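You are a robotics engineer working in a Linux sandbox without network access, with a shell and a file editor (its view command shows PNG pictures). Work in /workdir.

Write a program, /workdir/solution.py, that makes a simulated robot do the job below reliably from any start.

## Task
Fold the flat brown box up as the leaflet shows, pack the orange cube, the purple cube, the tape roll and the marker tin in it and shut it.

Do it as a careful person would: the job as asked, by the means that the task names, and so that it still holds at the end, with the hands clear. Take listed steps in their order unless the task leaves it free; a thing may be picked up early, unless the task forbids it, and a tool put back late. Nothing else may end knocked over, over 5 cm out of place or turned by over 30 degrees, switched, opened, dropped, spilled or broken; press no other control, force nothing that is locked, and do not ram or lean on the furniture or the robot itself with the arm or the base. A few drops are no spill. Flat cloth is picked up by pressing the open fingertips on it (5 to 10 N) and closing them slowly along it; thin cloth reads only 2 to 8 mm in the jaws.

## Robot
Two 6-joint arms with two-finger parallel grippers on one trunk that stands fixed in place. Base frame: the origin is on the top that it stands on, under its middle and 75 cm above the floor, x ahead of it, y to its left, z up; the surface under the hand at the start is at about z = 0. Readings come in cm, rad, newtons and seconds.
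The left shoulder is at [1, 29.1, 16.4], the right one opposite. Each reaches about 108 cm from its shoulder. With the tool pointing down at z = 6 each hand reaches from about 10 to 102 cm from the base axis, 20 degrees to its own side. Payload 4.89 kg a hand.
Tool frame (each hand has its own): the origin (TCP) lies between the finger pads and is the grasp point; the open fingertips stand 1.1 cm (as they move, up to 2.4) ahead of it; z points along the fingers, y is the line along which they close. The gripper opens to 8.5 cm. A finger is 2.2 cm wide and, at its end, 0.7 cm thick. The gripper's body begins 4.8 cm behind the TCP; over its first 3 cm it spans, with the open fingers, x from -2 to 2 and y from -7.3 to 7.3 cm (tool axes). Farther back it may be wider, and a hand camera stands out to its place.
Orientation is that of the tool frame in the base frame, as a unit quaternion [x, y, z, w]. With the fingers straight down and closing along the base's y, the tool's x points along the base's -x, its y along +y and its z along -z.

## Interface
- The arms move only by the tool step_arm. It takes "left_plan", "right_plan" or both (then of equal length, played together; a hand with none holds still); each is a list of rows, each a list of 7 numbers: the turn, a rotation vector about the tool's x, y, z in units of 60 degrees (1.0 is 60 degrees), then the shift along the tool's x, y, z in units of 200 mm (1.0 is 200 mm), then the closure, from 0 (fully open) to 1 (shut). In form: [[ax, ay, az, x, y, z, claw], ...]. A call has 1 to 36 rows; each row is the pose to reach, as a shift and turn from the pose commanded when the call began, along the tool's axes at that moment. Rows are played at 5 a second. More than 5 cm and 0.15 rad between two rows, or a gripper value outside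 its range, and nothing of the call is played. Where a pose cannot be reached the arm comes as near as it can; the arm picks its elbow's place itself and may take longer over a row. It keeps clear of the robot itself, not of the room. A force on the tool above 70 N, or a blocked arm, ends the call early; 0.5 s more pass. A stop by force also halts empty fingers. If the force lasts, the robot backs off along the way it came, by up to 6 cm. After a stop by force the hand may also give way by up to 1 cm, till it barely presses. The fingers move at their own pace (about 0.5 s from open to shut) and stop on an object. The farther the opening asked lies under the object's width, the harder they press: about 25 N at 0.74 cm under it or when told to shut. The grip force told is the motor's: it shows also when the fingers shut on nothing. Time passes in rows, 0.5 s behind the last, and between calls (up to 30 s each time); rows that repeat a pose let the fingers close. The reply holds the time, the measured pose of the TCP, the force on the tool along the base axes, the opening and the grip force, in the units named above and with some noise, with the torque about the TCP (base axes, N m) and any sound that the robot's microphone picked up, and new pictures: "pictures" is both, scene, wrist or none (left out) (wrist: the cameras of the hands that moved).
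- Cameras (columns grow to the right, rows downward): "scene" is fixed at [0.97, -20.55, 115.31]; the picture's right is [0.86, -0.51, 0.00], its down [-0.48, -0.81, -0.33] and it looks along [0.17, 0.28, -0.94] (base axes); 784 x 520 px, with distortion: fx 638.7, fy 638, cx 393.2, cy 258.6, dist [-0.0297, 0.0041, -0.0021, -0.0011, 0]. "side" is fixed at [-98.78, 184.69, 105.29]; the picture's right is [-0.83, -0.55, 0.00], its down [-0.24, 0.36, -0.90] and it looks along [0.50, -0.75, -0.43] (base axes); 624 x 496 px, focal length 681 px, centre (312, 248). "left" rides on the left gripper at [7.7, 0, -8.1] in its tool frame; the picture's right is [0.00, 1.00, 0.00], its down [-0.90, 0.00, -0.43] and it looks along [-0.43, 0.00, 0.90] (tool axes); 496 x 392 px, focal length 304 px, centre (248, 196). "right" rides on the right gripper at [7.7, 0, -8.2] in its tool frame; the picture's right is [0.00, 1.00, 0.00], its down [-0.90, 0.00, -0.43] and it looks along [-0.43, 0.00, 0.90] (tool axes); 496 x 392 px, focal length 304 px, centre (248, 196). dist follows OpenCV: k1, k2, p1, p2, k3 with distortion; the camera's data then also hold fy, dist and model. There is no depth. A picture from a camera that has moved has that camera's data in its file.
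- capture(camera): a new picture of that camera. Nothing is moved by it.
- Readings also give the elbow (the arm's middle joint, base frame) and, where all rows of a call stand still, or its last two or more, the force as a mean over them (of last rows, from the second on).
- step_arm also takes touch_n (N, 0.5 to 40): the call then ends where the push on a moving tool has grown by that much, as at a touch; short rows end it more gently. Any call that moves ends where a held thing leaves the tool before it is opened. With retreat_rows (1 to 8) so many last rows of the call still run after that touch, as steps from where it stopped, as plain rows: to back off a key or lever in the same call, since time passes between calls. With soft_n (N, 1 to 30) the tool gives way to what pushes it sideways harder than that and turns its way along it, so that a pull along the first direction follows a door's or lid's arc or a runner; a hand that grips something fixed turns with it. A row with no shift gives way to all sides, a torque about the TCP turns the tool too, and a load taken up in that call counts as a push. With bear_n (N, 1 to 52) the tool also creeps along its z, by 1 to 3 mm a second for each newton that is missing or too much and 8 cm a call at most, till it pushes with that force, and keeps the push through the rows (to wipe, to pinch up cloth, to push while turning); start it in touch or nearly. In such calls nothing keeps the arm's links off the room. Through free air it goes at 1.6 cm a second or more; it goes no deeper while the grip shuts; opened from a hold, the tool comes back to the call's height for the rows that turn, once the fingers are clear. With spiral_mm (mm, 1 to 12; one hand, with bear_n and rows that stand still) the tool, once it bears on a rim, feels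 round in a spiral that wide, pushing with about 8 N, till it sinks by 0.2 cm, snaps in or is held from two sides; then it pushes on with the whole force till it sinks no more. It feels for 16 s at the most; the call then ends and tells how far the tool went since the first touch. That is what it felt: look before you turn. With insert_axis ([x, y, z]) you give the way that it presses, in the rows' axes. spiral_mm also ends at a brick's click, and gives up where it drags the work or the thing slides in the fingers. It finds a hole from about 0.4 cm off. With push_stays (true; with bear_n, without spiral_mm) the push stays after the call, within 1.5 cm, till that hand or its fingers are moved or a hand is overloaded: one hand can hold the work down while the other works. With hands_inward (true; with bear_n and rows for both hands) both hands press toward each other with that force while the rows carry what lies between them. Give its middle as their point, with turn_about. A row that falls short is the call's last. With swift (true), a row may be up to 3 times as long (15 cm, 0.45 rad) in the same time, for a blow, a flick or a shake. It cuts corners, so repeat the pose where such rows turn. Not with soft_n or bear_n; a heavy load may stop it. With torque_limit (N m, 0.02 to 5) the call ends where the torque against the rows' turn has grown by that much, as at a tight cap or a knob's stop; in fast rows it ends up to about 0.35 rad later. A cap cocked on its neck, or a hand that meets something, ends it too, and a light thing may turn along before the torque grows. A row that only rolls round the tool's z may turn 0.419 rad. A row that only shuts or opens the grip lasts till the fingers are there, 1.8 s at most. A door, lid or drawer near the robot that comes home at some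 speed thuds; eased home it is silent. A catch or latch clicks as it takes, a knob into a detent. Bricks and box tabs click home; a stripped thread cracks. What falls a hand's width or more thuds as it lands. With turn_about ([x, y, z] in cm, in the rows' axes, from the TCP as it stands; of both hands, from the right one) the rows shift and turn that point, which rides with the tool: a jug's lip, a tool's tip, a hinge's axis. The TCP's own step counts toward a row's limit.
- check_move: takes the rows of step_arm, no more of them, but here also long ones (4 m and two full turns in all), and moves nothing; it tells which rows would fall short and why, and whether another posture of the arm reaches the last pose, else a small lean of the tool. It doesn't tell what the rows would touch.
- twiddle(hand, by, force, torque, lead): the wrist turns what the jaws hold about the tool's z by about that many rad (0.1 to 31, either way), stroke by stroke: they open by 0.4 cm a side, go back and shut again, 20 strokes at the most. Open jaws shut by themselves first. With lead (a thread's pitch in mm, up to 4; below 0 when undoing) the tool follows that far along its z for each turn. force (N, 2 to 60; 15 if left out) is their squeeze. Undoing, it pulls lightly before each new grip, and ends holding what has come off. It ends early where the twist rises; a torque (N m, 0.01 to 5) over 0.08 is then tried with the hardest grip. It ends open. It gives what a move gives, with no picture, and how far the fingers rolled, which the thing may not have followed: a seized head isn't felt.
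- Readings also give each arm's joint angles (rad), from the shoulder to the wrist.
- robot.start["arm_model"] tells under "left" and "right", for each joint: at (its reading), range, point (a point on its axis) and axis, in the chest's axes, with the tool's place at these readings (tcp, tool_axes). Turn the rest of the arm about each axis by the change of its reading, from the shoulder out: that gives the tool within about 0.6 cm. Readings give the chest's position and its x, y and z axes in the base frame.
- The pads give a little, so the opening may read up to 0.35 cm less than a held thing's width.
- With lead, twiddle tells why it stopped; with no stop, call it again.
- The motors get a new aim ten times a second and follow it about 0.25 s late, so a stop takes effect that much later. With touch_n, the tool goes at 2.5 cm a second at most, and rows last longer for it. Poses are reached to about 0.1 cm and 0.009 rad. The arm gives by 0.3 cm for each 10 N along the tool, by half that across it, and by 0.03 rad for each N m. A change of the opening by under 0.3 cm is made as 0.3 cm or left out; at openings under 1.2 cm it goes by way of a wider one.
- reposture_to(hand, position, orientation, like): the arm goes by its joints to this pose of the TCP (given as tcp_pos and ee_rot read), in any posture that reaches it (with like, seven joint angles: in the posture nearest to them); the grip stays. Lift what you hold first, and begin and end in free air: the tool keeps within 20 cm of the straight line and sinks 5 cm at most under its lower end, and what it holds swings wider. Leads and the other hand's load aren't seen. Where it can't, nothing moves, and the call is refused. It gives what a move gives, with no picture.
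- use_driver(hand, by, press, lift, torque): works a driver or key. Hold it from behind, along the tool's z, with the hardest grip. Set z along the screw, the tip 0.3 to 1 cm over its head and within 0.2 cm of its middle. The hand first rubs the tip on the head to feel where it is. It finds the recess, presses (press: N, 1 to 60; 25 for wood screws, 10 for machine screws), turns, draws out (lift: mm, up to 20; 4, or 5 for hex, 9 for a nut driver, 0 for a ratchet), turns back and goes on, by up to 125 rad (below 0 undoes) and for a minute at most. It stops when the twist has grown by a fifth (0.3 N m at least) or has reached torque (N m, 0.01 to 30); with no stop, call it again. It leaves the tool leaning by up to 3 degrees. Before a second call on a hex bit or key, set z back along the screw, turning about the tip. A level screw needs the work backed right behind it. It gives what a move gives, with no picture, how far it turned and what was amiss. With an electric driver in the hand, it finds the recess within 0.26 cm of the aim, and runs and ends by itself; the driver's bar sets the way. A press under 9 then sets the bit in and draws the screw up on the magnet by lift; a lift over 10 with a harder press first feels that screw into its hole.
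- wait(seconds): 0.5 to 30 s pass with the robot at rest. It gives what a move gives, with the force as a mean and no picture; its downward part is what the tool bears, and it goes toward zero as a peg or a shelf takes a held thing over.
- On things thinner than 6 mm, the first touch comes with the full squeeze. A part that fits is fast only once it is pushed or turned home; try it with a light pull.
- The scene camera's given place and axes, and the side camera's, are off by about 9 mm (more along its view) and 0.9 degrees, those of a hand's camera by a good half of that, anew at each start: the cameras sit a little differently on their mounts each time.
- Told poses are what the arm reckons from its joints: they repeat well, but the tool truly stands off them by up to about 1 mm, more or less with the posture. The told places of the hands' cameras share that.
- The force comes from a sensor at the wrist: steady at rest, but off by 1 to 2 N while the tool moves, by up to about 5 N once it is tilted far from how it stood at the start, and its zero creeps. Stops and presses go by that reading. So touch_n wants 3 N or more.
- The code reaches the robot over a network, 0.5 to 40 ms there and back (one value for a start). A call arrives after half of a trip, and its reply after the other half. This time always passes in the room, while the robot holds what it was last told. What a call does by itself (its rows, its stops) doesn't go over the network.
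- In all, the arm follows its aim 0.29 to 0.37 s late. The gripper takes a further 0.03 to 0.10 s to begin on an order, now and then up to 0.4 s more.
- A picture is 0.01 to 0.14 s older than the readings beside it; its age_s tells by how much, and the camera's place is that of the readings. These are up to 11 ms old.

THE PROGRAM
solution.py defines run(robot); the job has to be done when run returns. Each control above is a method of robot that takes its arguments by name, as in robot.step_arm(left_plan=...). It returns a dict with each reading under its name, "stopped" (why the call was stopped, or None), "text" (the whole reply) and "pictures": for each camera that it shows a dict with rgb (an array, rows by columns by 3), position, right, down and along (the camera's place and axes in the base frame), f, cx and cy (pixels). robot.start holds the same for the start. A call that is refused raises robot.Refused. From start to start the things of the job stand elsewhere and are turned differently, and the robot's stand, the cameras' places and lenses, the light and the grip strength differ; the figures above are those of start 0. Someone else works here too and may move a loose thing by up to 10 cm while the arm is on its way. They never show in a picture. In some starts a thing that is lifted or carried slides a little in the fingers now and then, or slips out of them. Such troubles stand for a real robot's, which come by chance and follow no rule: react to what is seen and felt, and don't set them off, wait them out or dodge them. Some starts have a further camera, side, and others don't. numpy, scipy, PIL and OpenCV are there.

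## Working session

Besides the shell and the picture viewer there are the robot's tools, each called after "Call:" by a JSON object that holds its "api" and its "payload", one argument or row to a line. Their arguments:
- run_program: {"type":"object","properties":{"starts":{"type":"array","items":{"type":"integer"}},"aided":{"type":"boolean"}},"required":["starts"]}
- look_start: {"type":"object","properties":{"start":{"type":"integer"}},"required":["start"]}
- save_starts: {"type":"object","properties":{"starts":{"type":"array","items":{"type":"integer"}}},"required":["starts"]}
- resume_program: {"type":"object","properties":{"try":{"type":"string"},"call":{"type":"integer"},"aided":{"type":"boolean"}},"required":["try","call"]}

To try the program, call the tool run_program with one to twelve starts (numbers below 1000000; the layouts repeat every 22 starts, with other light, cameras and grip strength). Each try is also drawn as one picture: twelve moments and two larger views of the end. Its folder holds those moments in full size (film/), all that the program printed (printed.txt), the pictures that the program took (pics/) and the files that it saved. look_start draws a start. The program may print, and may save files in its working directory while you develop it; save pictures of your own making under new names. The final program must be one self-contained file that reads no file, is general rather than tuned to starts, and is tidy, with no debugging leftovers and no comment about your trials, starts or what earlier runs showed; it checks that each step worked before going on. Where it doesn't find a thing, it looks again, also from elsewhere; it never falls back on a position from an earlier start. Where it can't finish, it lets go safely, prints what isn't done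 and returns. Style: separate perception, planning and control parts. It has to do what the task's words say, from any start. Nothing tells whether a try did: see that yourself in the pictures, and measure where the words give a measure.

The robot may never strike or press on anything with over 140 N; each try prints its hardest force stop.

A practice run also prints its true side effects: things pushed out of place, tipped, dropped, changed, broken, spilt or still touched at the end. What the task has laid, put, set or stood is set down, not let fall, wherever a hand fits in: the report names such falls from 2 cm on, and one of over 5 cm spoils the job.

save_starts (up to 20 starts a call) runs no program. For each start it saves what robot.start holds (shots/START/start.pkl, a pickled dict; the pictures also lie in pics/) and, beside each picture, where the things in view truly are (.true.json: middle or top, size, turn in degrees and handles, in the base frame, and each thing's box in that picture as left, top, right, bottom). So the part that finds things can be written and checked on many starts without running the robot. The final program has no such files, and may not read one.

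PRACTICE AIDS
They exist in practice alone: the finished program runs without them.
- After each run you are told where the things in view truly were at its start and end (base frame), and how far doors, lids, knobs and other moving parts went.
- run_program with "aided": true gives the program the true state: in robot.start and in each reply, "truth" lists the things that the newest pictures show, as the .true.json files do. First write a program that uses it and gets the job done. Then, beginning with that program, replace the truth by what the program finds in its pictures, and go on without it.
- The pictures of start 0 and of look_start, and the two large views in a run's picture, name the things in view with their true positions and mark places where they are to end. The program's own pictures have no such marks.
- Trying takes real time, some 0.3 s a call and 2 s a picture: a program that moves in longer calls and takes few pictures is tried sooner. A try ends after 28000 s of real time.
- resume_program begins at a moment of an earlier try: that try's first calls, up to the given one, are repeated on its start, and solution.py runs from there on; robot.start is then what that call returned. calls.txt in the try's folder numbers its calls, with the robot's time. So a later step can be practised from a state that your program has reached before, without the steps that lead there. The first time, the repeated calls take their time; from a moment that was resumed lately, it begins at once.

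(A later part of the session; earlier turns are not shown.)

Call:
{"api": "run_program", "payload": {
  "starts": [139,138,112,115,120,122,123,126,127,129,135,153]
}}

```text
start 139: the program ran to its end; ended at 1226 s after 468 calls; force stops 0; side effects: none; picture: runs/114_start139/film.png
truly, at the start (base frame, cm): flat brown box middle [8.7, -21.5, 0.2], turned -16.0 degrees; orange cube middle [5.0, -70.9, 2.1], turned 72.0 degrees; flat brown box inside top [8.7, -21.3, 0.3], turned -16.0 degrees; purple cube middle [9.0, -62.4, 2.1], turned 60.0 degrees; tape roll middle [14.4, -75.4, 1.4], turned 65.0 degrees; marker tin middle [18.5, -66.9, 1.9], turned 65.0 degrees; test lamp switch middle [41.7, -86.1, 3.0], turned to 7.0 degrees (shut -7.0, open 7.0); violet test lamp middle [43.6, -83.6, 4.2], turned 142.0 degrees; small white box middle [48.1, 10.1, 3.4], turned -90.0 degrees; flat box leaflet middle [44.6, -21.9, 13.3], turned -72.0 degrees; goods tray middle [11.9, -69.0, 0.7], turned 65.0 degrees; tracker power switch middle [44.5, -100.0, 5.1], turned to -7.0 degrees (shut -7.0, open 7.0); flat brown box right lid wing middle [26.1, -0.9, 0.2], turned to 0.0 degrees (shut 90.0, open 0.0); log key middle [44.5, -105.0, 4.8], slid to -0.0 (shut 0.0, open 0.5); flat brown box right back ear middle [23.6, -13.0, 0.2], turned to 0.0 degrees (shut 90.0, open 0.0); calibration key middle [44.5, -110.0, 4.8], slid to -0.0 (shut 0.0, open 0.5)
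truly, at the end (base frame, cm): flat brown box middle [22.9, 9.0, 0.2], turned -75.0 degrees; orange cube middle [18.5, 11.6, 2.0], turned -30.0 degrees; flat brown box inside top [23.1, 9.0, 0.3], turned -75.0 degrees; purple cube middle [20.5, 4.1, 2.0], turned 135.0 degrees; tape roll middle [27.5, 6.2, 1.3], turned 118.0 degrees; marker tin middle [25.6, 13.4, 1.8], turned -90.0 degrees; flat brown box wall top middle [13.6, 6.5, 5.2], turned to 86.3 degrees (shut 90.0, open 0.0); flat brown box left front ear middle [12.0, 12.8, 2.7], turned to 89.6 degrees (shut 90.0, open 0.0); flat brown box front wall middle [13.3, 6.4, 2.7], turned to 89.4 degrees (shut 90.0, open 0.0); flat brown box inner wall middle [14.0, 6.6, 2.7], turned to 92.9 degrees (shut 90.0, open 0.0); flat brown box lid flap middle [14.8, 6.8, 2.4], turned to 103.3 degrees (shut 90.0, open 0.0); flat brown box right front ear middle [15.3, 0.2, 2.7], turned to 89.6 degrees (shut 90.0, open 0.0); flat brown box lid middle [23.4, 9.1, 4.8], turned to 91.9 degrees (shut 90.0, open 0.0); flat brown box left side middle [20.5, 18.1, 2.7], turned to 89.5 degrees (shut 90.0, open 0.0); flat brown box left lid wing middle [20.8, 17.7, 2.8], turned to 87.9 degrees (shut 90.0, open 0.0); flat brown box right lid wing middle [25.4, 0.3, 2.8], turned to 89.1 degrees (shut 90.0, open 0.0)
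truly, parts that move: test lamp switch turns from -7 (shut) to 7 (open) degrees: 7 at the start, 7 to 7 on the way, 7 at the end; tracker power switch turns from -7 (shut) to 7 (open) degrees: -7 at the start, -7 to -7 on the way, -7 at the end; flat brown box right lid wing turns from 90 (shut) to 0 (open) degrees: 0 at the start, 0 to 149.1 on the way, 89.1 at the end; log key slides from 0 (shut) to 5 (open) mm: -0 at the start, -0 to -0 on the way, -0 at the end; flat brown box right back ear turns from 90 (shut) to 0 (open) degrees: 0 at the start, -19.8 to 144.3 on the way, 85.9 at the end; calibration key slides from 0 (shut) to 5 (open) mm: -0 at the start, -0 to -0 on the way, -0 at the end; table scale tare button slides from 0 (shut) to 2 (open) mm: -0 at the start, -0 to -0 on the way, -0 at the end; flat brown box lid flap turns from 90 (shut) to 0 (open) degrees: 0 at the start, 0 to 172 on the way, 103.3 at the end
The box is folded, packed and shut.

start 138: the program ran to its end; ended at 1196 s after 462 calls; force stops 0; side effects: none; picture: runs/114_start138/film.png
truly, at the start (base frame, cm): flat brown box middle [15.5, 23.1, 0.2], turned 14.0 degrees; orange cube middle [20.5, -7.6, 2.1], turned -13.0 degrees; flat brown box inside top [15.4, 23.2, 0.3], turned 14.0 degrees; purple cube middle [29.3, -10.9, 2.1], turned -25.0 degrees; tape roll middle [16.9, -17.5, 1.4], turned -20.0 degrees; marker tin middle [25.7, -20.7, 1.9], turned -20.0 degrees; flat box leaflet middle [56.1, 19.0, 13.3], turned -90.0 degrees; violet test lamp middle [48.6, -38.6, 4.2], turned 142.0 degrees; test lamp switch middle [46.7, -41.1, 3.0], turned to 7.0 degrees (shut -7.0, open 7.0); blue marker box middle [71.5, -47.0, 3.4], turned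 -102.0 degrees; tracker power switch middle [49.5, -55.0, 5.1], turned to -7.0 degrees (shut -7.0, open 7.0); log key middle [49.5, -60.0, 4.8], slid to -0.0 (shut 0.0, open 0.5); mailer box lid middle [79.0, 5.3, 7.5], turned to -0.0 degrees (shut 0.0, open 125.0); flat brown box right front ear middle [30.1, 13.9, 0.2], turned to -0.0 degrees (shut 90.0, open 0.0); calibration key middle [49.5, -65.0, 4.8], slid to -0.0 (shut 0.0, open 0.5); flat brown box right side middle [27.0, 26.0, 0.2], turned to 0.0 degrees (shut 90.0, open 0.0)
truly, at the end (base frame, cm): flat brown box middle [30.9, 26.2, 0.2], turned 175.0 degrees; orange cube middle [34.9, 29.3, 2.0], turned -140.0 degrees; flat brown box inside top [30.9, 26.0, 0.3], turned 175.0 degrees; purple cube middle [27.7, 30.1, 2.0], turned -155.0 degrees; tape roll middle [26.9, 22.7, 1.3], turned -110.0 degrees; marker tin middle [34.4, 22.0, 1.8], turned -21.0 degrees; flat brown box left front ear middle [38.3, 35.1, 2.7], turned to 89.6 degrees (shut 90.0, open 0.0); flat brown box wall top middle [31.8, 35.7, 5.1], turned to 91.2 degrees (shut 90.0, open 0.0); flat brown box front wall middle [31.9, 36.0, 2.7], turned to 89.4 degrees (shut 90.0, open 0.0); flat brown box inner wall middle [31.8, 35.3, 2.7], turned to 88.0 degrees (shut 90.0, open 0.0); flat brown box lid flap middle [31.7, 34.5, 2.4], turned to 103.3 degrees (shut 90.0, open 0.0); flat brown box right front ear middle [25.4, 36.3, 2.7], turned to 89.6 degrees (shut 90.0, open 0.0); flat brown box left side middle [40.3, 25.3, 2.7], turned to 89.5 degrees (shut 90.0, open 0.0); flat brown box left lid wing middle [39.9, 25.1, 2.8], turned to 87.9 degrees (shut 90.0, open 0.0); flat brown box lid middle [30.9, 25.7, 4.8], turned to 91.8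 degrees (shut 90.0, open 0.0); flat brown box right lid wing middle [21.9, 26.8, 2.8], turned to 87.9 degrees (shut 90.0, open 0.0)
truly, parts that move: test lamp switch turns from -7 (shut) to 7 (open) degrees: 7 at the start, 7 to 7 on the way, 7 at the end; tracker power switch turns from -7 (shut) to 7 (open) degrees: -7 at the start, -7 to -7 on the way, -7 at the end; log key slides from 0 (shut) to 5 (open) mm: -0 at the start, -0 to -0 on the way, -0 at the end; mailer box lid turns from 0 (shut) to 125 (open) degrees: -0 at the start, -0 to -0 on the way, -0 at the end; flat brown box right front ear turns from 90 (shut) to 0 (open) degrees: -0 at the start, -21.6 to 144.8 on the way, 89.6 at the end; calibration key slides from 0 (shut) to 5 (open) mm: -0 at the start, -0 to -0 on the way, -0 at the end; flat brown box right side turns from 90 (shut) to 0 (open) degrees: 0 at the start, 0 to 144 on the way, 89.3 at the end; record key slides from 0 (shut) to 5 (open) mm: -0 at the start, -0 to -0 on the way, -0 at the end
The box is folded, packed and shut.

start 112: the program ran to its end; ended at 1128 s after 461 calls; force stops 0; side effects: none; picture: runs/114_start112/film.png
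truly, at the start (base frame, cm): flat brown box middle [14.1, 17.9, 0.2], turned -15.0 degrees; orange cube middle [26.4, -25.9, 2.1], turned -161.0 degrees; flat brown box inside top [14.2, 18.1, 0.3], turned -15.0 degrees; purple cube middle [17.2, -27.8, 2.1], turned -173.0 degrees; tape roll middle [24.3, -15.6, 1.4], turned -168.0 degrees; marker tin middle [15.1, -17.5, 1.9], turned -168.0 degrees; flat box leaflet middle [51.9, 18.4, 13.3], turned -81.0 degrees; violet test lamp middle [48.6, -38.6, 4.2], turned 142.0 degrees; test lamp switch middle [46.7, -41.1, 3.0], turned to 7.0 degrees (shut -7.0, open 7.0); tracker power switch middle [49.5, -55.0, 5.1], turned to -7.0 degrees (shut -7.0, open 7.0); mailer box lid middle [79.0, 5.3, 7.5], turned to -0.0 degrees (shut 0.0, open 125.0); blue marker box middle [71.5, -47.0, 3.4], turned -102.0 degrees; log key middle [49.5, -60.0, 4.8], slid to -0.0 (shut 0.0, open 0.5); calibration key middle [49.5, -65.0, 4.8], slid to -0.0 (shut 0.0, open 0.5); large mailer box middle [82.2, 5.2, 4.1], turned -91.0 degrees; record key middle [49.5, -70.0, 4.8], slid to -0.0 (shut 0.0, open 0.5)
truly, at the end (base frame, cm): flat brown box middle [28.0, 16.9, 0.2], turned 179.0 degrees; orange cube middle [31.9, 20.7, 2.0], turned 45.0 degrees; flat brown box inside top [28.0, 16.8, 0.3], turned 179.0 degrees; purple cube middle [24.2, 20.7, 2.0], turned -45.0 degrees; tape roll middle [31.7, 13.4, 1.3], turned 13.0 degrees; marker tin middle [24.1, 13.4, 1.8], turned -122.0 degrees; flat brown box left front ear middle [34.6, 26.5, 2.7], turned to 89.6 degrees (shut 90.0, open 0.0); flat brown box wall top middle [28.1, 26.5, 5.2], turned to 90.0 degrees (shut 90.0, open 0.0); flat brown box front wall middle [28.1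, 26.9, 2.7], turned to 89.4 degrees (shut 90.0, open 0.0); flat brown box inner wall middle [28.1, 26.2, 2.7], turned to 89.2 degrees (shut 90.0, open 0.0); flat brown box lid flap middle [28.1, 25.3, 2.4], turned to 103.3 degrees (shut 90.0, open 0.0); flat brown box right front ear middle [21.6, 26.6, 2.7], turned to 89.6 degrees (shut 90.0, open 0.0); flat brown box left side middle [37.4, 16.8, 2.7], turned to 89.5 degrees (shut 90.0, open 0.0); flat brown box left lid wing middle [37.0, 16.6, 2.8], turned to 87.9 degrees (shut 90.0, open 0.0); flat brown box lid middle [28.0, 16.5, 4.8], turned to 91.8 degrees (shut 90.0, open 0.0); flat box leaflet middle [51.9, 18.4, 13.3], turned -81.0 degrees
truly, parts that move: test lamp switch turns from -7 (shut) to 7 (open) degrees: 7 at the start, 7 to 7 on the way, 7 at the end; tracker power switch turns from -7 (shut) to 7 (open) degrees: -7 at the start, -7 to -7 on the way, -7 at the end; mailer box lid turns from 0 (shut) to 125 (open) degrees: -0 at the start, -0 to -0 on the way, -0 at the end; log key slides from 0 (shut) to 5 (open) mm: -0 at the start, -0 to -0 on the way, -0 at the end; calibration key slides from 0 (shut) to 5 (open) mm: -0 at the start, -0 to -0 on the way, -0 at the end; record key slides from 0 (shut) to 5 (open) mm: -0 at the start, -0 to -0 on the way, -0 at the end; flat brown box right back ear turns from 90 (shut) to 0 (open) degrees: 0 at the start, -17.2 to 151.7 on the way, 85.7 at the end; flat brown box right side turns from 90 (shut) to 0 (open) degrees: 0 at the start, 0 to 142.4 on the way, 89.3 at the end
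The box is folded, packed and shut.

start 115: the program ran to its end; ended at 1196 s after 463 calls; force stops 0; side effects: none; picture: runs/114_start115/film.png
truly, at the start (base frame, cm): flat brown box middle [12.0, 17.7, 0.2], turned -13.0 degrees; orange cube middle [17.5, -17.6, 2.1], turned 7.0 degrees; flat brown box inside top [12.0, 17.9, 0.3], turned -13.0 degrees; purple cube middle [26.9, -17.6, 2.1], turned -5.0 degrees; tape roll middle [17.4, -28.1, 1.4], turned 0.0 degrees; marker tin middle [26.8, -28.1, 1.9], turned 0.0 degrees; flat box leaflet middle [51.5, 13.9, 13.3], turned -88.0 degrees; violet test lamp middle [48.6, -43.6, 4.2], turned 142.0 degrees; test lamp switch middle [46.7, -46.1, 3.0], turned to 7.0 degrees (shut -7.0, open 7.0); mailer box lid middle [79.0, 0.3, 7.5], turned to -0.0 degrees (shut 0.0, open 125.0); tracker power switch middle [49.5, -60.0, 5.1], turned to -7.0 degrees (shut -7.0, open 7.0); log key middle [49.5, -65.0, 4.8], slid to -0.0 (shut 0.0, open 0.5); large mailer box middle [82.2, 0.2, 4.1], turned -91.0 degrees; blue marker box middle [71.5, -52.0, 3.4], turned -102.0 degrees; goods tray middle [22.1, -23.1, 0.7], turned 0.0 degrees
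truly, at the end (base frame, cm): flat brown box middle [25.1, 18.1, 0.2], turned 129.0 degrees; orange cube middle [30.6, 17.4, 2.0], turned 174.0 degrees; flat brown box inside top [25.0, 18.0, 0.3], turned 129.0 degrees; purple cube middle [24.7, 12.8, 2.0], turned 160.0 degrees; tape roll middle [19.8, 18.7, 1.3], turned 112.0 degrees; marker tin middle [25.7, 23.2, 1.8], turned -127.0 degrees; flat brown box wall top middle [32.6, 24.1, 5.2], turned to 88.8 degrees (shut 90.0, open 0.0); flat brown box left front ear middle [36.7, 19.1, 2.7], turned to 89.6 degrees (shut 90.0, open 0.0); flat brown box front wall middle [32.9, 24.3, 2.7], turned to 89.4 degrees (shut 90.0, open 0.0); flat brown box inner wall middle [32.3, 23.9, 2.7], turned to 90.3 degrees (shut 90.0, open 0.0); flat brown box lid flap middle [31.6, 23.4, 2.4], turned to 103.3 degrees (shut 90.0, open 0.0); flat box leaflet middle [51.5, 13.9, 13.3], turned -88.0 degrees; flat brown box right front ear middle [28.5, 29.2, 2.7], turned to 89.6 degrees (shut 90.0, open 0.0); flat brown box left side middle [31.1, 10.8, 2.7], turned to 89.6 degrees (shut 90.0, open 0.0); flat brown box left lid wing middle [30.7, 11.0, 2.8], turned to 87.9 degrees (shut 90.0, open 0.0); flat brown box lid middle [24.8, 17.8, 4.8], turned to 91.8 degrees (shut 90.0, open 0.0)
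truly, parts that move: test lamp switch turns from -7 (shut) to 7 (open) degrees: 7 at the start, 7 to 7 on the way, 7 at the end; mailer box lid turns from 0 (shut) to 125 (open) degrees: -0 at the start, -0 to -0 on the way, -0 at the end; tracker power switch turns from -7 (shut) to 7 (open) degrees: -7 at the start, -7 to -7 on the way, -7 at the end; log key slides from 0 (shut) to 5 (open) mm: -0 at the start, -0 to -0 on the way, -0 at the end; flat brown box right back ear turns from 90 (shut) to 0 (open) degrees: 0 at the start, -20.4 to 145.9 on the way, 85.6 at the end; flat brown box right side turns from 90 (shut) to 0 (open) degrees: 0 at the start, 0 to 143.5 on the way, 89.1 at the end; flat brown box right lid wing turns from 90 (shut) to 0 (open) degrees: 0 at the start, 0 to 148.8 on the way, 88.9 at the end; flat brown box back wall turns from 90 (shut) to 0 (open) degrees: -0 at the start, -0.9 to 90.5 on the way, 90.5 at the end
The box is folded, packed and shut.

start 120: the program ran to its end; ended at 1187 s after 476 calls; force stops 0; side effects: none; picture: runs/114_start120/film.png
truly, at the start (base frame, cm): flat brown box middle [14.0, 23.5, 0.2], turned 14.0 degrees; orange cube middle [30.3, -19.7, 2.1], turned -104.0 degrees; flat brown box inside top [13.9, 23.7, 0.3], turned 14.0 degrees; purple cube middle [27.0, -28.5, 2.1], turned -116.0 degrees; tape roll middle [20.5, -16.0, 1.4], turned -111.0 degrees; marker tin middle [17.2, -24.8, 1.9], turned -111.0 degrees; flat box leaflet middle [47.7, 15.4, 13.3], turned -93.0 degrees; violet test lamp middle [48.6, -38.6, 4.2], turned 142.0 degrees; test lamp switch middle [46.7, -41.1, 3.0], turned to 7.0 degrees (shut -7.0, open 7.0); mailer box lid middle [79.0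, 5.3, 7.5], turned to -0.0 degrees (shut 0.0, open 125.0); tracker power switch middle [49.5, -55.0, 5.1], turned to -7.0 degrees (shut -7.0, open 7.0); blue marker box middle [71.5, -47.0, 3.4], turned -102.0 degrees; log key middle [49.5, -60.0, 4.8], slid to -0.0 (shut 0.0, open 0.5); large mailer box middle [82.2, 5.2, 4.1], turned -91.0 degrees; flat brown box right front ear middle [28.5, 14.3, 0.2], turned to -0.0 degrees (shut 90.0, open 0.0); goods tray middle [23.5, -22.2, 0.7], turned -111.0 degrees
truly, at the end (base frame, cm): flat brown box middle [21.8, 12.4, 0.2], turned 173.0 degrees; orange cube middle [25.8, 15.5, 2.0], turned 38.0 degrees; flat brown box inside top [21.8, 12.2, 0.3], turned 173.0 degrees; purple cube middle [18.0, 16.2, 2.0], turned 23.0 degrees; tape roll middle [24.9, 8.1, 1.3], turned -20.0 degrees; marker tin middle [17.5, 9.0, 1.8], turned -111.0 degrees; flat brown box wall top middle [23.0, 21.9, 5.2], turned to 88.4 degrees (shut 90.0, open 0.0); flat brown box front wall middle [23.1, 22.2, 2.7], turned to 89.4 degrees (shut 90.0, open 0.0); flat brown box inner wall middle [23.0, 21.5, 2.7], turned to 90.8 degrees (shut 90.0, open 0.0); flat brown box lid flap middle [22.9, 20.7, 2.4], turned to 103.3 degrees (shut 90.0, open 0.0); flat brown box right front ear middle [16.6, 22.7, 2.7], turned to 89.6 degrees (shut 90.0, open 0.0); flat brown box left side middle [31.2, 11.2, 2.7], turned to 89.5 degrees (shut 90.0, open 0.0); flat brown box left lid wing middle [30.8, 11.1, 2.8], turned to 87.9 degrees (shut 90.0, open 0.0); flat brown box lid middle [21.8, 11.9, 4.8], turned to 91.8 degrees (shut 90.0, open 0.0); flat box leaflet middle [47.7, 15.4, 13.3], turned -93.0 degrees; flat brown box right lid wing middle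 [12.9, 13.3, 2.8], turned to 88.9 degrees (shut 90.0, open 0.0)
truly, parts that move: test lamp switch turns from -7 (shut) to 7 (open) degrees: 7 at the start, 7 to 7 on the way, 7 at the end; mailer box lid turns from 0 (shut) to 125 (open) degrees: -0 at the start, -0 to -0 on the way, -0 at the end; tracker power switch turns from -7 (shut) to 7 (open) degrees: -7 at the start, -7 to -7 on the way, -7 at the end; log key slides from 0 (shut) to 5 (open) mm: -0 at the start, -0 to -0 on the way, -0 at the end; flat brown box right front ear turns from 90 (shut) to 0 (open) degrees: -0 at the start, -20.4 to 147.4 on the way, 89.6 at the end; flat brown box right side turns from 90 (shut) to 0 (open) degrees: 0 at the start, 0 to 143.5 on the way, 89.1 at the end; flat brown box right back ear turns from 90 (shut) to 0 (open) degrees: 0 at the start, -20.4 to 144.8 on the way, 85.5 at the end; flat brown box right lid wing turns from 90 (shut) to 0 (open) degrees: 0 at the start, 0 to 148.9 on the way, 88.9 at the end
The box is folded, packed and shut.

start 122: the program ran to its end; ended at 1354 s after 533 calls; force stops 0; side effects: none; picture: runs/114_start122/film.png
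truly, at the start (base frame, cm): flat brown box middle [18.9, 22.6, 0.2], turned -29.0 degrees; orange cube middle [19.5, -12.9, 2.1], turned 20.0 degrees; flat brown box inside top [18.9, 22.8, 0.3], turned -29.0 degrees; purple cube middle [28.7, -10.7, 2.1], turned 8.0 degrees; tape roll middle [22.0, -23.1, 1.4], turned 13.0 degrees; marker tin middle [31.1, -20.9, 1.9], turned 13.0 degrees; flat box leaflet middle [53.3, 21.9, 13.3], turned -99.0 degrees; violet test lamp middle [48.6, -38.6, 4.2], turned 142.0 degrees; test lamp switch middle [46.7, -41.1, 3.0], turned to 7.0 degrees (shut -7.0, open 7.0); blue marker box middle [71.5, -47.0, 3.4], turned -102.0 degrees; mailer box lid middle [79.0, 5.3, 7.5], turned to -0.0 degrees (shut 0.0, open 125.0); flat brown box right back ear middle [35.3, 27.8, 0.2], turned to 0.0 degrees (shut 90.0, open 0.0); flat brown box right lid wing middle [40.3, 39.0, 0.2], turned to 0.0 degrees (shut 90.0, open 0.0); small white box middle [53.1, 55.1, 3.4], turned -90.0 degrees; flat brown box right side middle [29.3, 16.9, 0.2], turned to 0.0 degrees (shut 90.0, open 0.0); large mailer box middle [82.2, 5.2, 4.1], turned -91.0 degrees
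truly, at the end (base frame, cm): flat brown box middle [26.9, 20.9, 0.2], turned 165.0 degrees; orange cube middle [24.8, 26.1, 2.0], turned -96.0 degrees; flat brown box inside top [26.9, 20.8, 0.3], turned 165.0 degrees; purple cube middle [31.3, 23.1, 2.0], turned 105.0 degrees; tape roll middle [29.4, 16.2, 1.3], turned -28.0 degrees; marker tin middle [22.3, 18.4, 1.8], turned 64.0 degrees; flat brown box left front ear middle [35.7, 28.5, 2.7], turned to 89.6 degrees (shut 90.0, open 0.0); flat brown box wall top middle [29.4, 30.2, 5.2], turned to 89.5 degrees (shut 90.0, open 0.0); flat brown box front wall middle [29.5, 30.5, 2.7], turned to 89.4 degrees (shut 90.0, open 0.0); flat brown box inner wall middle [29.3, 29.8, 2.7], turned to 89.7 degrees (shut 90.0, open 0.0); flat brown box lid flap middle [29.1, 29.0, 2.4], turned to 103.3 degrees (shut 90.0, open 0.0); flat brown box right front ear middle [23.1, 31.9, 2.7], turned to 89.6 degrees (shut 90.0, open 0.0); flat brown box left side middle [36.0, 18.5, 2.7], turned to 89.5 degrees (shut 90.0, open 0.0); flat brown box left lid wing middle [35.6, 18.4, 2.8], turned to 87.9 degrees (shut 90.0, open 0.0); flat brown box lid middle [26.8, 20.5, 4.8], turned to 91.8 degrees (shut 90.0, open 0.0); flat box leaflet middle [53.3, 21.9, 13.3], turned -99.0 degrees
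truly, parts that move: test lamp switch turns from -7 (shut) to 7 (open) degrees: 7 at the start, 7 to 7 on the way, 7 at the end; mailer box lid turns from 0 (shut) to 125 (open) degrees: -0 at the start, -0 to -0 on the way, -0 at the end; flat brown box right back ear turns from 90 (shut) to 0 (open) degrees: 0 at the start, -14.8 to 144.9 on the way, 85.7 at the end; flat brown box right lid wing turns from 90 (shut) to 0 (open) degrees: 0 at the start, 0 to 148.8 on the way, 88.8 at the end; flat brown box right side turns from 90 (shut) to 0 (open) degrees: 0 at the start, 0 to 141.7 on the way, 89.2 at the end; flat brown box back wall turns from 90 (shut) to 0 (open) degrees: -0 at the start, -2.7 to 90.5 on the way, 90.5 at the end; flat brown box lid turns from 90 (shut) to 0 (open) degrees: 0 at the start, -4 to 119.5 on the way, 91.8 at the end; flat brown box left lid wing turns from 90 (shut) to 0 (open) degrees: 0 at the start, 0 to 126 on the way, 87.9 at the end
The box is folded, packed and shut.

start 123: the program ran to its end; ended at 1205 s after 490 calls; force stops 0; side effects: none; picture: runs/114_start123/film.png
truly, at the start (base frame, cm): flat brown box middle [11.4, 20.6, 0.2], turned 10.0 degrees; orange cube middle [13.1, -25.5, 2.1], turned 102.0 degrees; flat brown box inside top [11.3, 20.8, 0.3], turned 10.0 degrees; purple cube middle [12.3, -16.1, 2.1], turned 90.0 degrees; tape roll middle [23.6, -24.6, 1.4], turned 95.0 degrees; marker tin middle [22.8, -15.2, 1.9], turned 95.0 degrees; violet test lamp middle [43.6, -43.6, 4.2], turned 142.0 degrees; test lamp switch middle [41.7, -46.1, 3.0], turned to 7.0 degrees (shut -7.0, open 7.0); flat box leaflet middle [46.7, 19.4, 13.3], turned -86.0 degrees; tracker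 power switch middle [44.5, -60.0, 5.1], turned to -7.0 degrees (shut -7.0, open 7.0); blue marker box middle [66.5, -52.0, 3.4], turned -102.0 degrees; mailer box lid middle [74.0, 0.3, 7.5], turned to -0.0 degrees (shut 0.0, open 125.0); large mailer box middle [77.2, 0.2, 4.1], turned -91.0 degrees; goods tray middle [18.2, -20.3, 0.7], turned 95.0 degrees; flat brown box right front ear middle [25.3, 10.4, 0.2], turned to -0.0 degrees (shut 90.0, open 0.0)
truly, at the end (base frame, cm): flat brown box middle [18.8, 10.2, 0.2], turned 180.0 degrees; orange cube middle [14.9, 13.8, 2.0], turned -135.0 degrees; flat brown box inside top [18.8, 10.0, 0.3], turned 180.0 degrees; purple cube middle [15.0, 6.7, 2.0], turned 44.0 degrees; tape roll middle [22.7, 13.9, 1.3], turned -11.0 degrees; marker tin middle [22.5, 6.6, 1.8], turned -79.0 degrees; flat brown box wall top middle [18.9, 19.8, 5.2], turned to 85.0 degrees (shut 90.0, open 0.0); flat brown box left front ear middle [25.4, 19.7, 2.7], turned to 89.6 degrees (shut 90.0, open 0.0); flat brown box front wall middle [18.9, 20.1, 2.7], turned to 89.4 degrees (shut 90.0, open 0.0); flat brown box inner wall middle [18.9, 19.4, 2.8], turned to 94.1 degrees (shut 90.0, open 0.0); flat brown box lid flap middle [18.9, 18.5, 2.4], turned to 103.3 degrees (shut 90.0, open 0.0); flat brown box left side middle [28.2, 10.1, 2.7], turned to 89.5 degrees (shut 90.0, open 0.0); flat brown box left lid wing middle [27.8, 9.9, 2.8], turned to 87.9 degrees (shut 90.0, open 0.0); flat brown box lid middle [18.8, 9.7, 4.8], turned to 91.8 degrees (shut 90.0, open 0.0); flat box leaflet middle [46.7, 19.4, 13.3], turned -86.0 degrees; flat brown box right lid wing middle [9.8, 10.0, 2.8], turned to 88.1 degrees (shut 90.0, open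 0.0)
truly, parts that move: test lamp switch turns from -7 (shut) to 7 (open) degrees: 7 at the start, 7 to 7 on the way, 7 at the end; tracker power switch turns from -7 (shut) to 7 (open) degrees: -7 at the start, -7 to -7 on the way, -7 at the end; mailer box lid turns from 0 (shut) to 125 (open) degrees: -0 at the start, -0 to -0 on the way, -0 at the end; flat brown box right front ear turns from 90 (shut) to 0 (open) degrees: -0 at the start, -24.4 to 146.3 on the way, 89.6 at the end; flat brown box right side turns from 90 (shut) to 0 (open) degrees: 0 at the start, 0 to 145 on the way, 89.3 at the end; flat brown box right back ear turns from 90 (shut) to 0 (open) degrees: 0 at the start, -24.4 to 144.4 on the way, 85.7 at the end; flat brown box right lid wing turns from 90 (shut) to 0 (open) degrees: 0 at the start, 0 to 148.3 on the way, 88.1 at the end; table scale tare button slides from 0 (shut) to 2 (open) mm: -0 at the start, -0 to -0 on the way, -0 at the end
The box is folded, packed and shut.

start 126: the program ran to its end; ended at 1210 s after 469 calls; force stops 0; side effects: none; picture: runs/114_start126/film.png
truly, at the start (base frame, cm): flat brown box middle [14.6, 21.9, 0.2], turned 26.0 degrees; orange cube middle [6.4, -26.3, 2.1], turned 95.0 degrees; flat brown box inside top [14.6, 22.1, 0.3], turned 26.0 degrees; purple cube middle [6.8, -16.9, 2.1], turned 83.0 degrees; tape roll middle [16.9, -26.7, 1.4], turned 88.0 degrees; marker tin middle [17.3, -17.3, 1.9], turned 88.0 degrees; flat box leaflet middle [46.7, 18.7, 13.3], turned -77.0 degrees; flat brown box right front ear middle [30.8, 15.8, 0.2], turned to -0.0 degrees (shut 90.0, open 0.0); violet test lamp middle [48.6, -38.6, 4.2], turned 142.0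 degrees; test lamp switch middle [46.7, -41.1, 3.0], turned to 7.0 degrees (shut -7.0, open 7.0); flat brown box inner wall middle [22.5, 5.6, 0.2], turned to 0.0 degrees (shut 90.0, open 0.0); flat brown box wall top middle [21.2, 8.1, 0.2], turned to -0.0 degrees (shut 90.0, open 0.0); flat brown box right side middle [25.4, 27.1, 0.2], turned to 0.0 degrees (shut 90.0, open 0.0); flat brown box front wall middle [20.0, 10.7, 0.2], turned to -0.0 degrees (shut 90.0, open 0.0); tracker power switch middle [49.5, -55.0, 5.1], turned to -7.0 degrees (shut -7.0, open 7.0); mailer box lid middle [79.0, 5.3, 7.5], turned to -0.0 degrees (shut 0.0, open 125.0)
truly, at the end (base frame, cm): flat brown box middle [21.8, 12.2, 0.2], turned -176.0 degrees; orange cube middle [25.8, 8.9, 2.0], turned -176.0 degrees; flat brown box inside top [21.8, 12.1, 0.3], turned -176.0 degrees; purple cube middle [25.4, 16.3, 2.0], turned 108.0 degrees; tape roll middle [18.3, 8.2, 1.3], turned -116.0 degrees; marker tin middle [17.7, 15.6, 1.8], turned 108.0 degrees; flat brown box left front ear middle [27.6, 22.3, 2.7], turned to 89.6 degrees (shut 90.0, open 0.0); flat brown box wall top middle [21.1, 21.8, 5.2], turned to 89.8 degrees (shut 90.0, open 0.0); flat brown box front wall middle [21.1, 22.2, 2.7], turned to 89.4 degrees (shut 90.0, open 0.0); flat brown box inner wall middle [21.1, 21.4, 2.7], turned to 89.3 degrees (shut 90.0, open 0.0); flat brown box lid flap middle [21.2, 20.6, 2.4], turned to 103.3 degrees (shut 90.0, open 0.0); flat brown box left side middle [31.2, 12.9, 2.7], turned to 89.5 degrees (shut 90.0, open 0.0); flat brown box left lid wing middle [30.8, 12.7, 2.8], turned to 87.9 degrees (shut 90.0, open 0.0); flat brown box lid middle [21.8, 11.8, 4.8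], turned to 91.8 degrees (shut 90.0, open 0.0); flat box leaflet middle [46.7, 18.7, 13.3], turned -77.0 degrees; flat brown box right lid wing middle [12.8, 11.4, 2.8], turned to 88.8 degrees (shut 90.0, open 0.0)
truly, parts that move: flat brown box right front ear turns from 90 (shut) to 0 (open) degrees: -0 at the start, -22.7 to 145.6 on the way, 89.6 at the end; test lamp switch turns from -7 (shut) to 7 (open) degrees: 7 at the start, 7 to 7 on the way, 7 at the end; flat brown box inner wall turns from 90 (shut) to 0 (open) degrees: 0 at the start, 0 to 123.2 on the way, 89.3 at the end; flat brown box wall top turns from 90 (shut) to 0 (open) degrees: -0 at the start, -1.2 to 95.2 on the way, 89.8 at the end; flat brown box right side turns from 90 (shut) to 0 (open) degrees: 0 at the start, 0 to 144.4 on the way, 89.3 at the end; flat brown box front wall turns from 90 (shut) to 0 (open) degrees: -0 at the start, -0 to 90.8 on the way, 89.4 at the end; tracker power switch turns from -7 (shut) to 7 (open) degrees: -7 at the start, -7 to -7 on the way, -7 at the end; mailer box lid turns from 0 (shut) to 125 (open) degrees: -0 at the start, -0 to -0 on the way, -0 at the end
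The box is folded, packed and shut.

start 127: the program ran to its end; ended at 1273 s after 483 calls; force stops 1, the hardest at 70 N; side effects: none; picture: runs/114_start127/film.png
truly, at the start (base frame, cm): flat brown box middle [13.3, -19.8, 0.2], turned -19.0 degrees; orange cube middle [10.8, -65.5, 2.1], turned 38.0 degrees; flat brown box inside top [13.4, -19.7, 0.3], turned -19.0 degrees; purple cube middle [18.8, -60.6, 2.1], turned 26.0 degrees; tape roll middle [16.2, -74.5, 1.4], turned 31.0 degrees; marker tin middle [24.2, -69.6, 1.9], turned 31.0 degrees; flat box leaflet middle [45.7, -20.7, 13.3], turned -87.0 degrees; test lamp switch middle [41.7, -86.1, 3.0], turned to 7.0 degrees (shut -7.0, open 7.0); violet test lamp middle [43.6, -83.6, 4.2], turned 142.0 degrees; flat brown box right lid wing middle [31.7, -0.1, 0.2], turned to 0.0 degrees (shut 90.0, open 0.0); small white box middle [48.1, 10.1, 3.4], turned -90.0 degrees; flat brown box right back ear middle [28.6, -12.0, 0.2], turned to 0.0 degrees (shut 90.0, open 0.0); goods tray middle [17.6, -67.8, 0.7], turned 31.0 degrees; tracker power switch middle [44.5, -100.0, 5.1], turned to -7.0 degrees (shut -7.0, open 7.0); flat brown box lid middle [21.2, 3.2, 0.2], turned to 0.0 degrees (shut 90.0, open 0.0); flat brown box back wall middle [17.3, -8.1, 0.2], turned to -0.0 degrees (shut 90.0, open 0.0)
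truly, at the end (base frame, cm): flat brown box middle [21.9, -12.2, 0.2], turned 6.0 degrees; orange cube middle [18.3, -16.2, 2.0], turned -40.0 degrees; flat brown box inside top [21.9, -12.0, 0.3], turned 6.0 degrees; tape roll middle [25.2, -8.1, 1.3], turned 3.0 degrees; flat brown box right front ear middle [29.3, -21.1, 2.7], turned to 89.6 degrees (shut 90.0, open 0.0); flat brown box wall top middle [22.8, -21.8, 5.2], turned to 88.0 degrees (shut 90.0, open 0.0); flat brown box front wall middle [22.9, -22.1, 2.7], turned to 89.4 degrees (shut 90.0, open 0.0); flat brown box inner wall middle [22.8, -21.4, 2.7], turned to 91.1 degrees (shut 90.0, open 0.0); flat brown box lid flap middle [22.7, -20.5, 2.4], turned to 103.3 degrees (shut 90.0, open 0.0); flat brown box left front ear middle [16.4, -22.4, 2.7], turned to 89.6 degrees (shut 90.0, open 0.0); flat box leaflet middle [45.7, -20.7, 13.3], turned -87.0 degrees; flat brown box right side middle [31.3, -11.3, 2.7], turned to 89.5 degrees (shut 90.0, open 0.0); flat brown box right lid wing middle [30.8, -11.1, 2.8], turned to 87.9 degrees (shut 90.0, open 0.0); flat brown box lid middle [21.8, -11.8, 4.8], turned to 91.8 degrees (shut 90.0, open 0.0); flat brown box left lid wing middle [12.9, -12.9, 2.8], turned to 87.9 degrees (shut 90.0, open 0.0); flat brown box left side middle [12.5, -13.1, 2.7], turned to 89.5 degrees (shut 90.0, open 0.0)
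truly, parts that move: test lamp switch turns from -7 (shut) to 7 (open) degrees: 7 at the start, 7 to 7 on the way, 7 at the end; flat brown box right lid wing turns from 90 (shut) to 0 (open) degrees: 0 at the start, 0 to 127.1 on the way, 87.9 at the end; flat brown box right back ear turns from 90 (shut) to 0 (open) degrees: 0 at the start, -21.5 to 145 on the way, 90 at the end; tracker power switch turns from -7 (shut) to 7 (open) degrees: -7 at the start, -7 to -7 on the way, -7 at the end; flat brown box lid turns from 90 (shut) to 0 (open) degrees: 0 at the start, -3.5 to 114.5 on the way, 91.8 at the end; flat brown box back wall turns from 90 (shut) to 0 (open) degrees: -0 at the start, -0.2 to 90.5 on the way, 90.5 at the end; log key slides from 0 (shut) to 5 (open) mm: -0 at the start, -0 to -0 on the way, -0 at the end; calibration key slides from 0 (shut) to 5 (open) mm: -0 at the start, -0 to -0 on the way, -0 at the end
The box is folded, packed and shut.

start 129: the program ran to its end; ended at 1198 s after 488 calls; force stops 0; side effects: none; picture: runs/114_start129/film.png
truly, at the start (base frame, cm): flat brown box middle [18.4, 19.6, 0.2], turned -5.0 degrees; orange cube middle [15.0, -26.0, 2.1], turned 110.0 degrees; flat brown box inside top [18.4, 19.8, 0.3], turned -5.0 degrees; purple cube middle [12.9, -16.8, 2.1], turned 98.0 degrees; tape roll middle [25.2, -23.7, 1.4], turned 103.0 degrees; marker tin middle [23.2, -14.5, 1.9], turned 103.0 degrees; flat box leaflet middle [46.7, 18.6, 13.3], turned -83.0 degrees; violet test lamp middle [48.6, -38.6, 4.2], turned 142.0 degrees; test lamp switch middle [46.7, -41.1, 3.0], turned to 7.0 degrees (shut -7.0, open 7.0); mailer box lid middle [79.0, 5.3, 7.5], turned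 to -0.0 degrees (shut 0.0, open 125.0); tracker power switch middle [49.5, -55.0, 5.1], turned to -7.0 degrees (shut -7.0, open 7.0); large mailer box middle [82.2, 5.2, 4.1], turned -91.0 degrees; flat brown box right side middle [30.2, 18.6, 0.2], turned to 0.0 degrees (shut 90.0, open 0.0); flat brown box right front ear middle [29.2, 6.1, 0.2], turned to -0.0 degrees (shut 90.0, open 0.0); log key middle [49.5, -60.0, 4.8], slid to -0.0 (shut 0.0, open 0.5); blue marker box middle [71.5, -47.0, 3.4], turned -102.0 degrees
truly, at the end (base frame, cm): flat brown box middle [21.0, 11.3, 0.2], turned 174.0 degrees; orange cube middle [24.3, 7.0, 2.0], turned -156.0 degrees; flat brown box inside top [20.9, 11.1, 0.3], turned 174.0 degrees; purple cube middle [25.1, 14.6, 2.0], turned 114.0 degrees; tape roll middle [16.9, 7.9, 1.3], turned -7.0 degrees; marker tin middle [17.6, 15.4, 1.8], turned 98.0 degrees; flat brown box left front ear middle [28.4, 20.2, 2.7], turned to 89.6 degrees (shut 90.0, open 0.0); flat brown box wall top middle [21.9, 20.8, 5.2], turned to 88.1 degrees (shut 90.0, open 0.0); flat brown box front wall middle [21.9, 21.2, 2.7], turned to 89.4 degrees (shut 90.0, open 0.0); flat brown box inner wall middle [21.9, 20.5, 2.7], turned to 91.1 degrees (shut 90.0, open 0.0); flat brown box lid flap middle [21.8, 19.6, 2.4], turned to 103.3 degrees (shut 90.0, open 0.0); flat brown box right front ear middle [15.4, 21.5, 2.7], turned to 89.6 degrees (shut 90.0, open 0.0); flat brown box left side middle [30.3, 10.4, 2.7], turned to 89.5 degrees (shut 90.0, open 0.0); flat brown box left lid wing middle [29.9, 10.2, 2.8], turned to 87.9 degrees (shut 90.0, open 0.0); flat brown box lid middle [20.9, 10.8, 4.8], turned to 91.8 degrees (shut 90.0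, open 0.0); flat box leaflet middle [46.7, 18.6, 13.3], turned -83.0 degrees
truly, parts that move: test lamp switch turns from -7 (shut) to 7 (open) degrees: 7 at the start, 7 to 7 on the way, 7 at the end; mailer box lid turns from 0 (shut) to 125 (open) degrees: -0 at the start, -0 to -0 on the way, -0 at the end; tracker power switch turns from -7 (shut) to 7 (open) degrees: -7 at the start, -7 to -7 on the way, -7 at the end; flat brown box right side turns from 90 (shut) to 0 (open) degrees: 0 at the start, 0 to 144.2 on the way, 89.7 at the end; flat brown box right front ear turns from 90 (shut) to 0 (open) degrees: -0 at the start, -22.1 to 147.3 on the way, 89.6 at the end; log key slides from 0 (shut) to 5 (open) mm: -0 at the start, -0 to -0 on the way, -0 at the end; flat brown box right back ear turns from 90 (shut) to 0 (open) degrees: 0 at the start, -22.1 to 148.5 on the way, 86.1 at the end; flat brown box back wall turns from 90 (shut) to 0 (open) degrees: -0 at the start, -1.2 to 90.5 on the way, 90.5 at the end
The box is folded, packed and shut.

start 135: the program ran to its end; ended at 1365 s after 496 calls; force stops 0; side effects: none; picture: runs/114_start135/film.png
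truly, at the start (base frame, cm): flat brown box middle [7.5, -21.3, 0.2], turned 28.0 degrees; orange cube middle [9.4, -75.4, 2.1], turned -179.0 degrees; flat brown box inside top [7.4, -21.1, 0.3], turned 28.0 degrees; purple cube middle [0.1, -74.4, 2.1], turned 169.0 degrees; tape roll middle [10.6, -65.0, 1.4], turned 174.0 degrees; marker tin middle [1.2, -63.9, 1.9], turned 174.0 degrees; small white box middle [48.1, 10.1, 3.4], turned -90.0 degrees; flat box leaflet middle [40.3, -17.3, 13.3], turned -96.0 degrees; test lamp switch middle [41.7, -86.1, 3.0], turned to 7.0 degrees (shut -7.0, open 7.0); violet test lamp middle [43.6, -83.6, 4.2], turned 142.0 degrees; tracker power switch middle [44.5, -100.0, 5.1], turned to -7.0 degrees (shut -7.0, open 7.0); log key middle [44.5, -105.0, 4.8], slid to -0.0 (shut 0.0, open 0.5); goods tray middle [5.4, -69.4, 0.7], turned 174.0 degrees
truly, at the end (base frame, cm): flat brown box middle [18.8, 10.2, 0.2], turned 175.0 degrees; orange cube middle [24.0, 6.1, 2.0], turned 30.0 degrees; flat brown box inside top [18.8, 10.0, 0.3], turned 175.0 degrees; purple cube middle [14.6, 6.5, 2.0], turned 115.0 degrees; tape roll middle [22.8, 13.2, 1.3], turned 90.0 degrees; marker tin middle [15.4, 14.0, 1.8], turned -80.0 degrees; flat brown box left front ear middle [26.2, 19.1, 2.7], turned to 89.6 degrees (shut 90.0, open 0.0); flat brown box wall top middle [19.7, 19.7, 5.2], turned to 88.5 degrees (shut 90.0, open 0.0); flat brown box front wall middle [19.7, 20.1, 2.7], turned to 89.4 degrees (shut 90.0, open 0.0); flat brown box inner wall middle [19.7, 19.4, 2.7], turned to 90.7 degrees (shut 90.0, open 0.0); flat brown box lid flap middle [19.6, 18.5, 2.4], turned to 103.3 degrees (shut 90.0, open 0.0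); flat brown box right front ear middle [13.2, 20.3, 2.7], turned to 89.6 degrees (shut 90.0, open 0.0); flat brown box left side middle [28.2, 9.3, 2.7], turned to 89.5 degrees (shut 90.0, open 0.0); flat brown box left lid wing middle [27.8, 9.1, 2.8], turned to 87.9 degrees (shut 90.0, open 0.0); flat brown box lid middle [18.7, 9.7, 4.8], turned to 91.8 degrees (shut 90.0, open 0.0); table scale tare button middle [19.4, 37.0, 1.9], slid to -0.0 (shut 0.0, open 0.2)
truly, parts that move: test lamp switch turns from -7 (shut) to 7 (open) degrees: 7 at the start, 7 to 7 on the way, 7 at the end; tracker power switch turns from -7 (shut) to 7 (open) degrees: -7 at the start, -7 to -7 on the way, -7 at the end; log key slides from 0 (shut) to 5 (open) mm: -0 at the start, -0 to -0 on the way, -0 at the end; table scale tare button slides from 0 (shut) to 2 (open) mm: -0 at the start, -0 to -0 on the way, -0 at the end; flat brown box right front ear turns from 90 (shut) to 0 (open) degrees: -0 at the start, -19.5 to 145.2 on the way, 89.6 at the end; flat brown box inner wall turns from 90 (shut) to 0 (open) degrees: 0 at the start, -2.5 to 122.4 on the way, 90.7 at the end; flat brown box wall top turns from 90 (shut) to 0 (open) degrees: -0 at the start, -0 to 93.2 on the way, 88.5 at the end; flat brown box right side turns from 90 (shut) to 0 (open) degrees: 0 at the start, 0 to 143.2 on the way, 89.6 at the end
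The box is folded, packed and shut.

start 153: the program ran to its end; ended at 1334 s after 512 calls; force stops 0; side effects: none; picture: runs/114_start153/film.png
truly, at the start (base frame, cm): flat brown box middle [7.9, -20.7, 0.2], turned -19.0 degrees; orange cube middle [14.8, -75.0, 2.1], turned 176.0 degrees; flat brown box inside top [8.0, -20.6, 0.3], turned -19.0 degrees; purple cube middle [5.5, -73.2, 2.1], turned 164.0 degrees; tape roll middle [16.8, -64.7, 1.4], turned 169.0 degrees; marker tin middle [7.5, -62.9, 1.9], turned 169.0 degrees; flat box leaflet middle [39.8, -16.9, 13.3], turned -94.0 degrees; test lamp switch middle [41.7, -86.1, 3.0], turned to 7.0 degrees (shut -7.0, open 7.0); violet test lamp middle [43.6, -83.6, 4.2], turned 142.0 degrees; small white box middle [48.1, 10.1, 3.4], turned -90.0 degrees; goods tray middle [11.2, -68.7, 0.7], turned 169.0 degrees; tracker power switch middle [44.5, -100.0, 5.1], turned to -7.0 degrees (shut -7.0, open 7.0); flat brown box right lid wing middle [26.4, -1.1, 0.2], turned to 0.0 degrees (shut 90.0, open 0.0); log key middle [44.5, -105.0, 4.8], slid to -0.0 (shut 0.0, open 0.5); flat brown box right back ear middle [23.3, -13.0, 0.2], turned to 0.0 degrees (shut 90.0, open 0.0); calibration key middle [44.5, -110.0, 4.8], slid to -0.0 (shut 0.0, open 0.5)
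truly, at the end (base frame, cm): flat brown box middle [22.0, 15.1, 0.2], turned 159.0 degrees; orange cube middle [26.8, 17.0, 2.0], turned 24.0 degrees; flat brown box inside top [22.0, 15.0, 0.3], turned 159.0 degrees; purple cube middle [19.8, 19.8, 2.0], turned 24.0 degrees; tape roll middle [17.0, 13.1, 1.3], turned -125.0 degrees; marker tin middle [24.1, 10.2, 1.8], turned -114.0 degrees; flat brown box left front ear middle [31.5, 21.7, 2.7], turned to 89.6 degrees (shut 90.0, open 0.0); flat brown box wall top middle [25.5, 24.1, 5.2], turned to 84.4 degrees (shut 90.0, open 0.0); flat brown box front wall middle [25.6, 24.4, 2.7], turned to 89.5 degrees (shut 90.0, open 0.0); flat brown box inner wall middle [25.4, 23.7, 2.8], turned to 94.8 degrees (shut 90.0, open 0.0); flat brown box lid flap middle [25.0, 22.9, 2.4], turned to 103.3 degrees (shut 90.0, open 0.0); flat brown box right front ear middle [19.4, 26.4, 2.7], turned to 89.6 degrees (shut 90.0, open 0.0); flat brown box left side middle [30.8, 11.7, 2.7], turned to 89.5 degrees (shut 90.0, open 0.0); flat brown box left lid wing middle [30.4, 11.7, 2.8], turned to 87.9 degrees (shut 90.0, open 0.0); flat brown box lid middle [21.9, 14.7, 4.8], turned to 91.8 degrees (shut 90.0, open 0.0); table scale tare button middle [19.4, 37.0, 1.9], slid to -0.0 (shut 0.0, open 0.2)
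truly, parts that move: test lamp switch turns from -7 (shut) to 7 (open) degrees: 7 at the start, 7 to 7 on the way, 7 at the end; tracker power switch turns from -7 (shut) to 7 (open) degrees: -7 at the start, -7 to -7 on the way, -7 at the end; flat brown box right lid wing turns from 90 (shut) to 0 (open) degrees: 0 at the start, 0 to 148.9 on the way, 89 at the end; log key slides from 0 (shut) to 5 (open) mm: -0 at the start, -0 to -0 on the way, -0 at the end; flat brown box right back ear turns from 90 (shut) to 0 (open) degrees: 0 at the start, -19.4 to 141.5 on the way, 86 at the end; calibration key slides from 0 (shut) to 5 (open) mm: -0 at the start, -0 to -0 on the way, -0 at the end; table scale tare button slides from 0 (shut) to 2 (open) mm: -0 at the start, -0 to -0 on the way, -0 at the end; flat brown box lid flap turns from 90 (shut) to 0 (open) degrees: 0 at the start, 0 to 172 on the way, 103.3 at the end
The box is folded, packed and shut.
```

```bash
cd /workdir; cat runs/114_start127/printed.txt; ls runs/114_start127/pics | tail -40; grep -n -i "stop\|force" runs/114_start127/calls.txt | head -20; for r in runs/114_*; do echo $r $(wc -l < $r/printed.txt); done
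```

```text
The box is folded, packed and shut.
422_right.json
422_right.png
428_right.json
428_right.png
433_right.json
433_right.png
435_right.json
435_right.png
444_right.json
444_right.png
449_right.json
449_right.png
452_right.json
452_right.png
459_right.json
459_right.png
464_right.json
464_right.png
468_left.json
468_left.png
475_left.json
475_left.png
478_right.json
478_right.png
485_right.json
485_right.png
491_right.json
491_right.png
493_right.json
493_right.png
496_left.json
496_left.png
503_left.json
503_left.png
506_left.json
506_left.png
507_right.json
507_right.png
537_left.json
537_left.png
runs/114_start112 1
runs/114_start115 1
runs/114_start120 1
runs/114_start122 1
runs/114_start123 1
runs/114_start126 1
runs/114_start127 1
runs/114_start129 1
runs/114_start135 1
runs/114_start138 1
runs/114_start139 1
runs/114_start153 1
```

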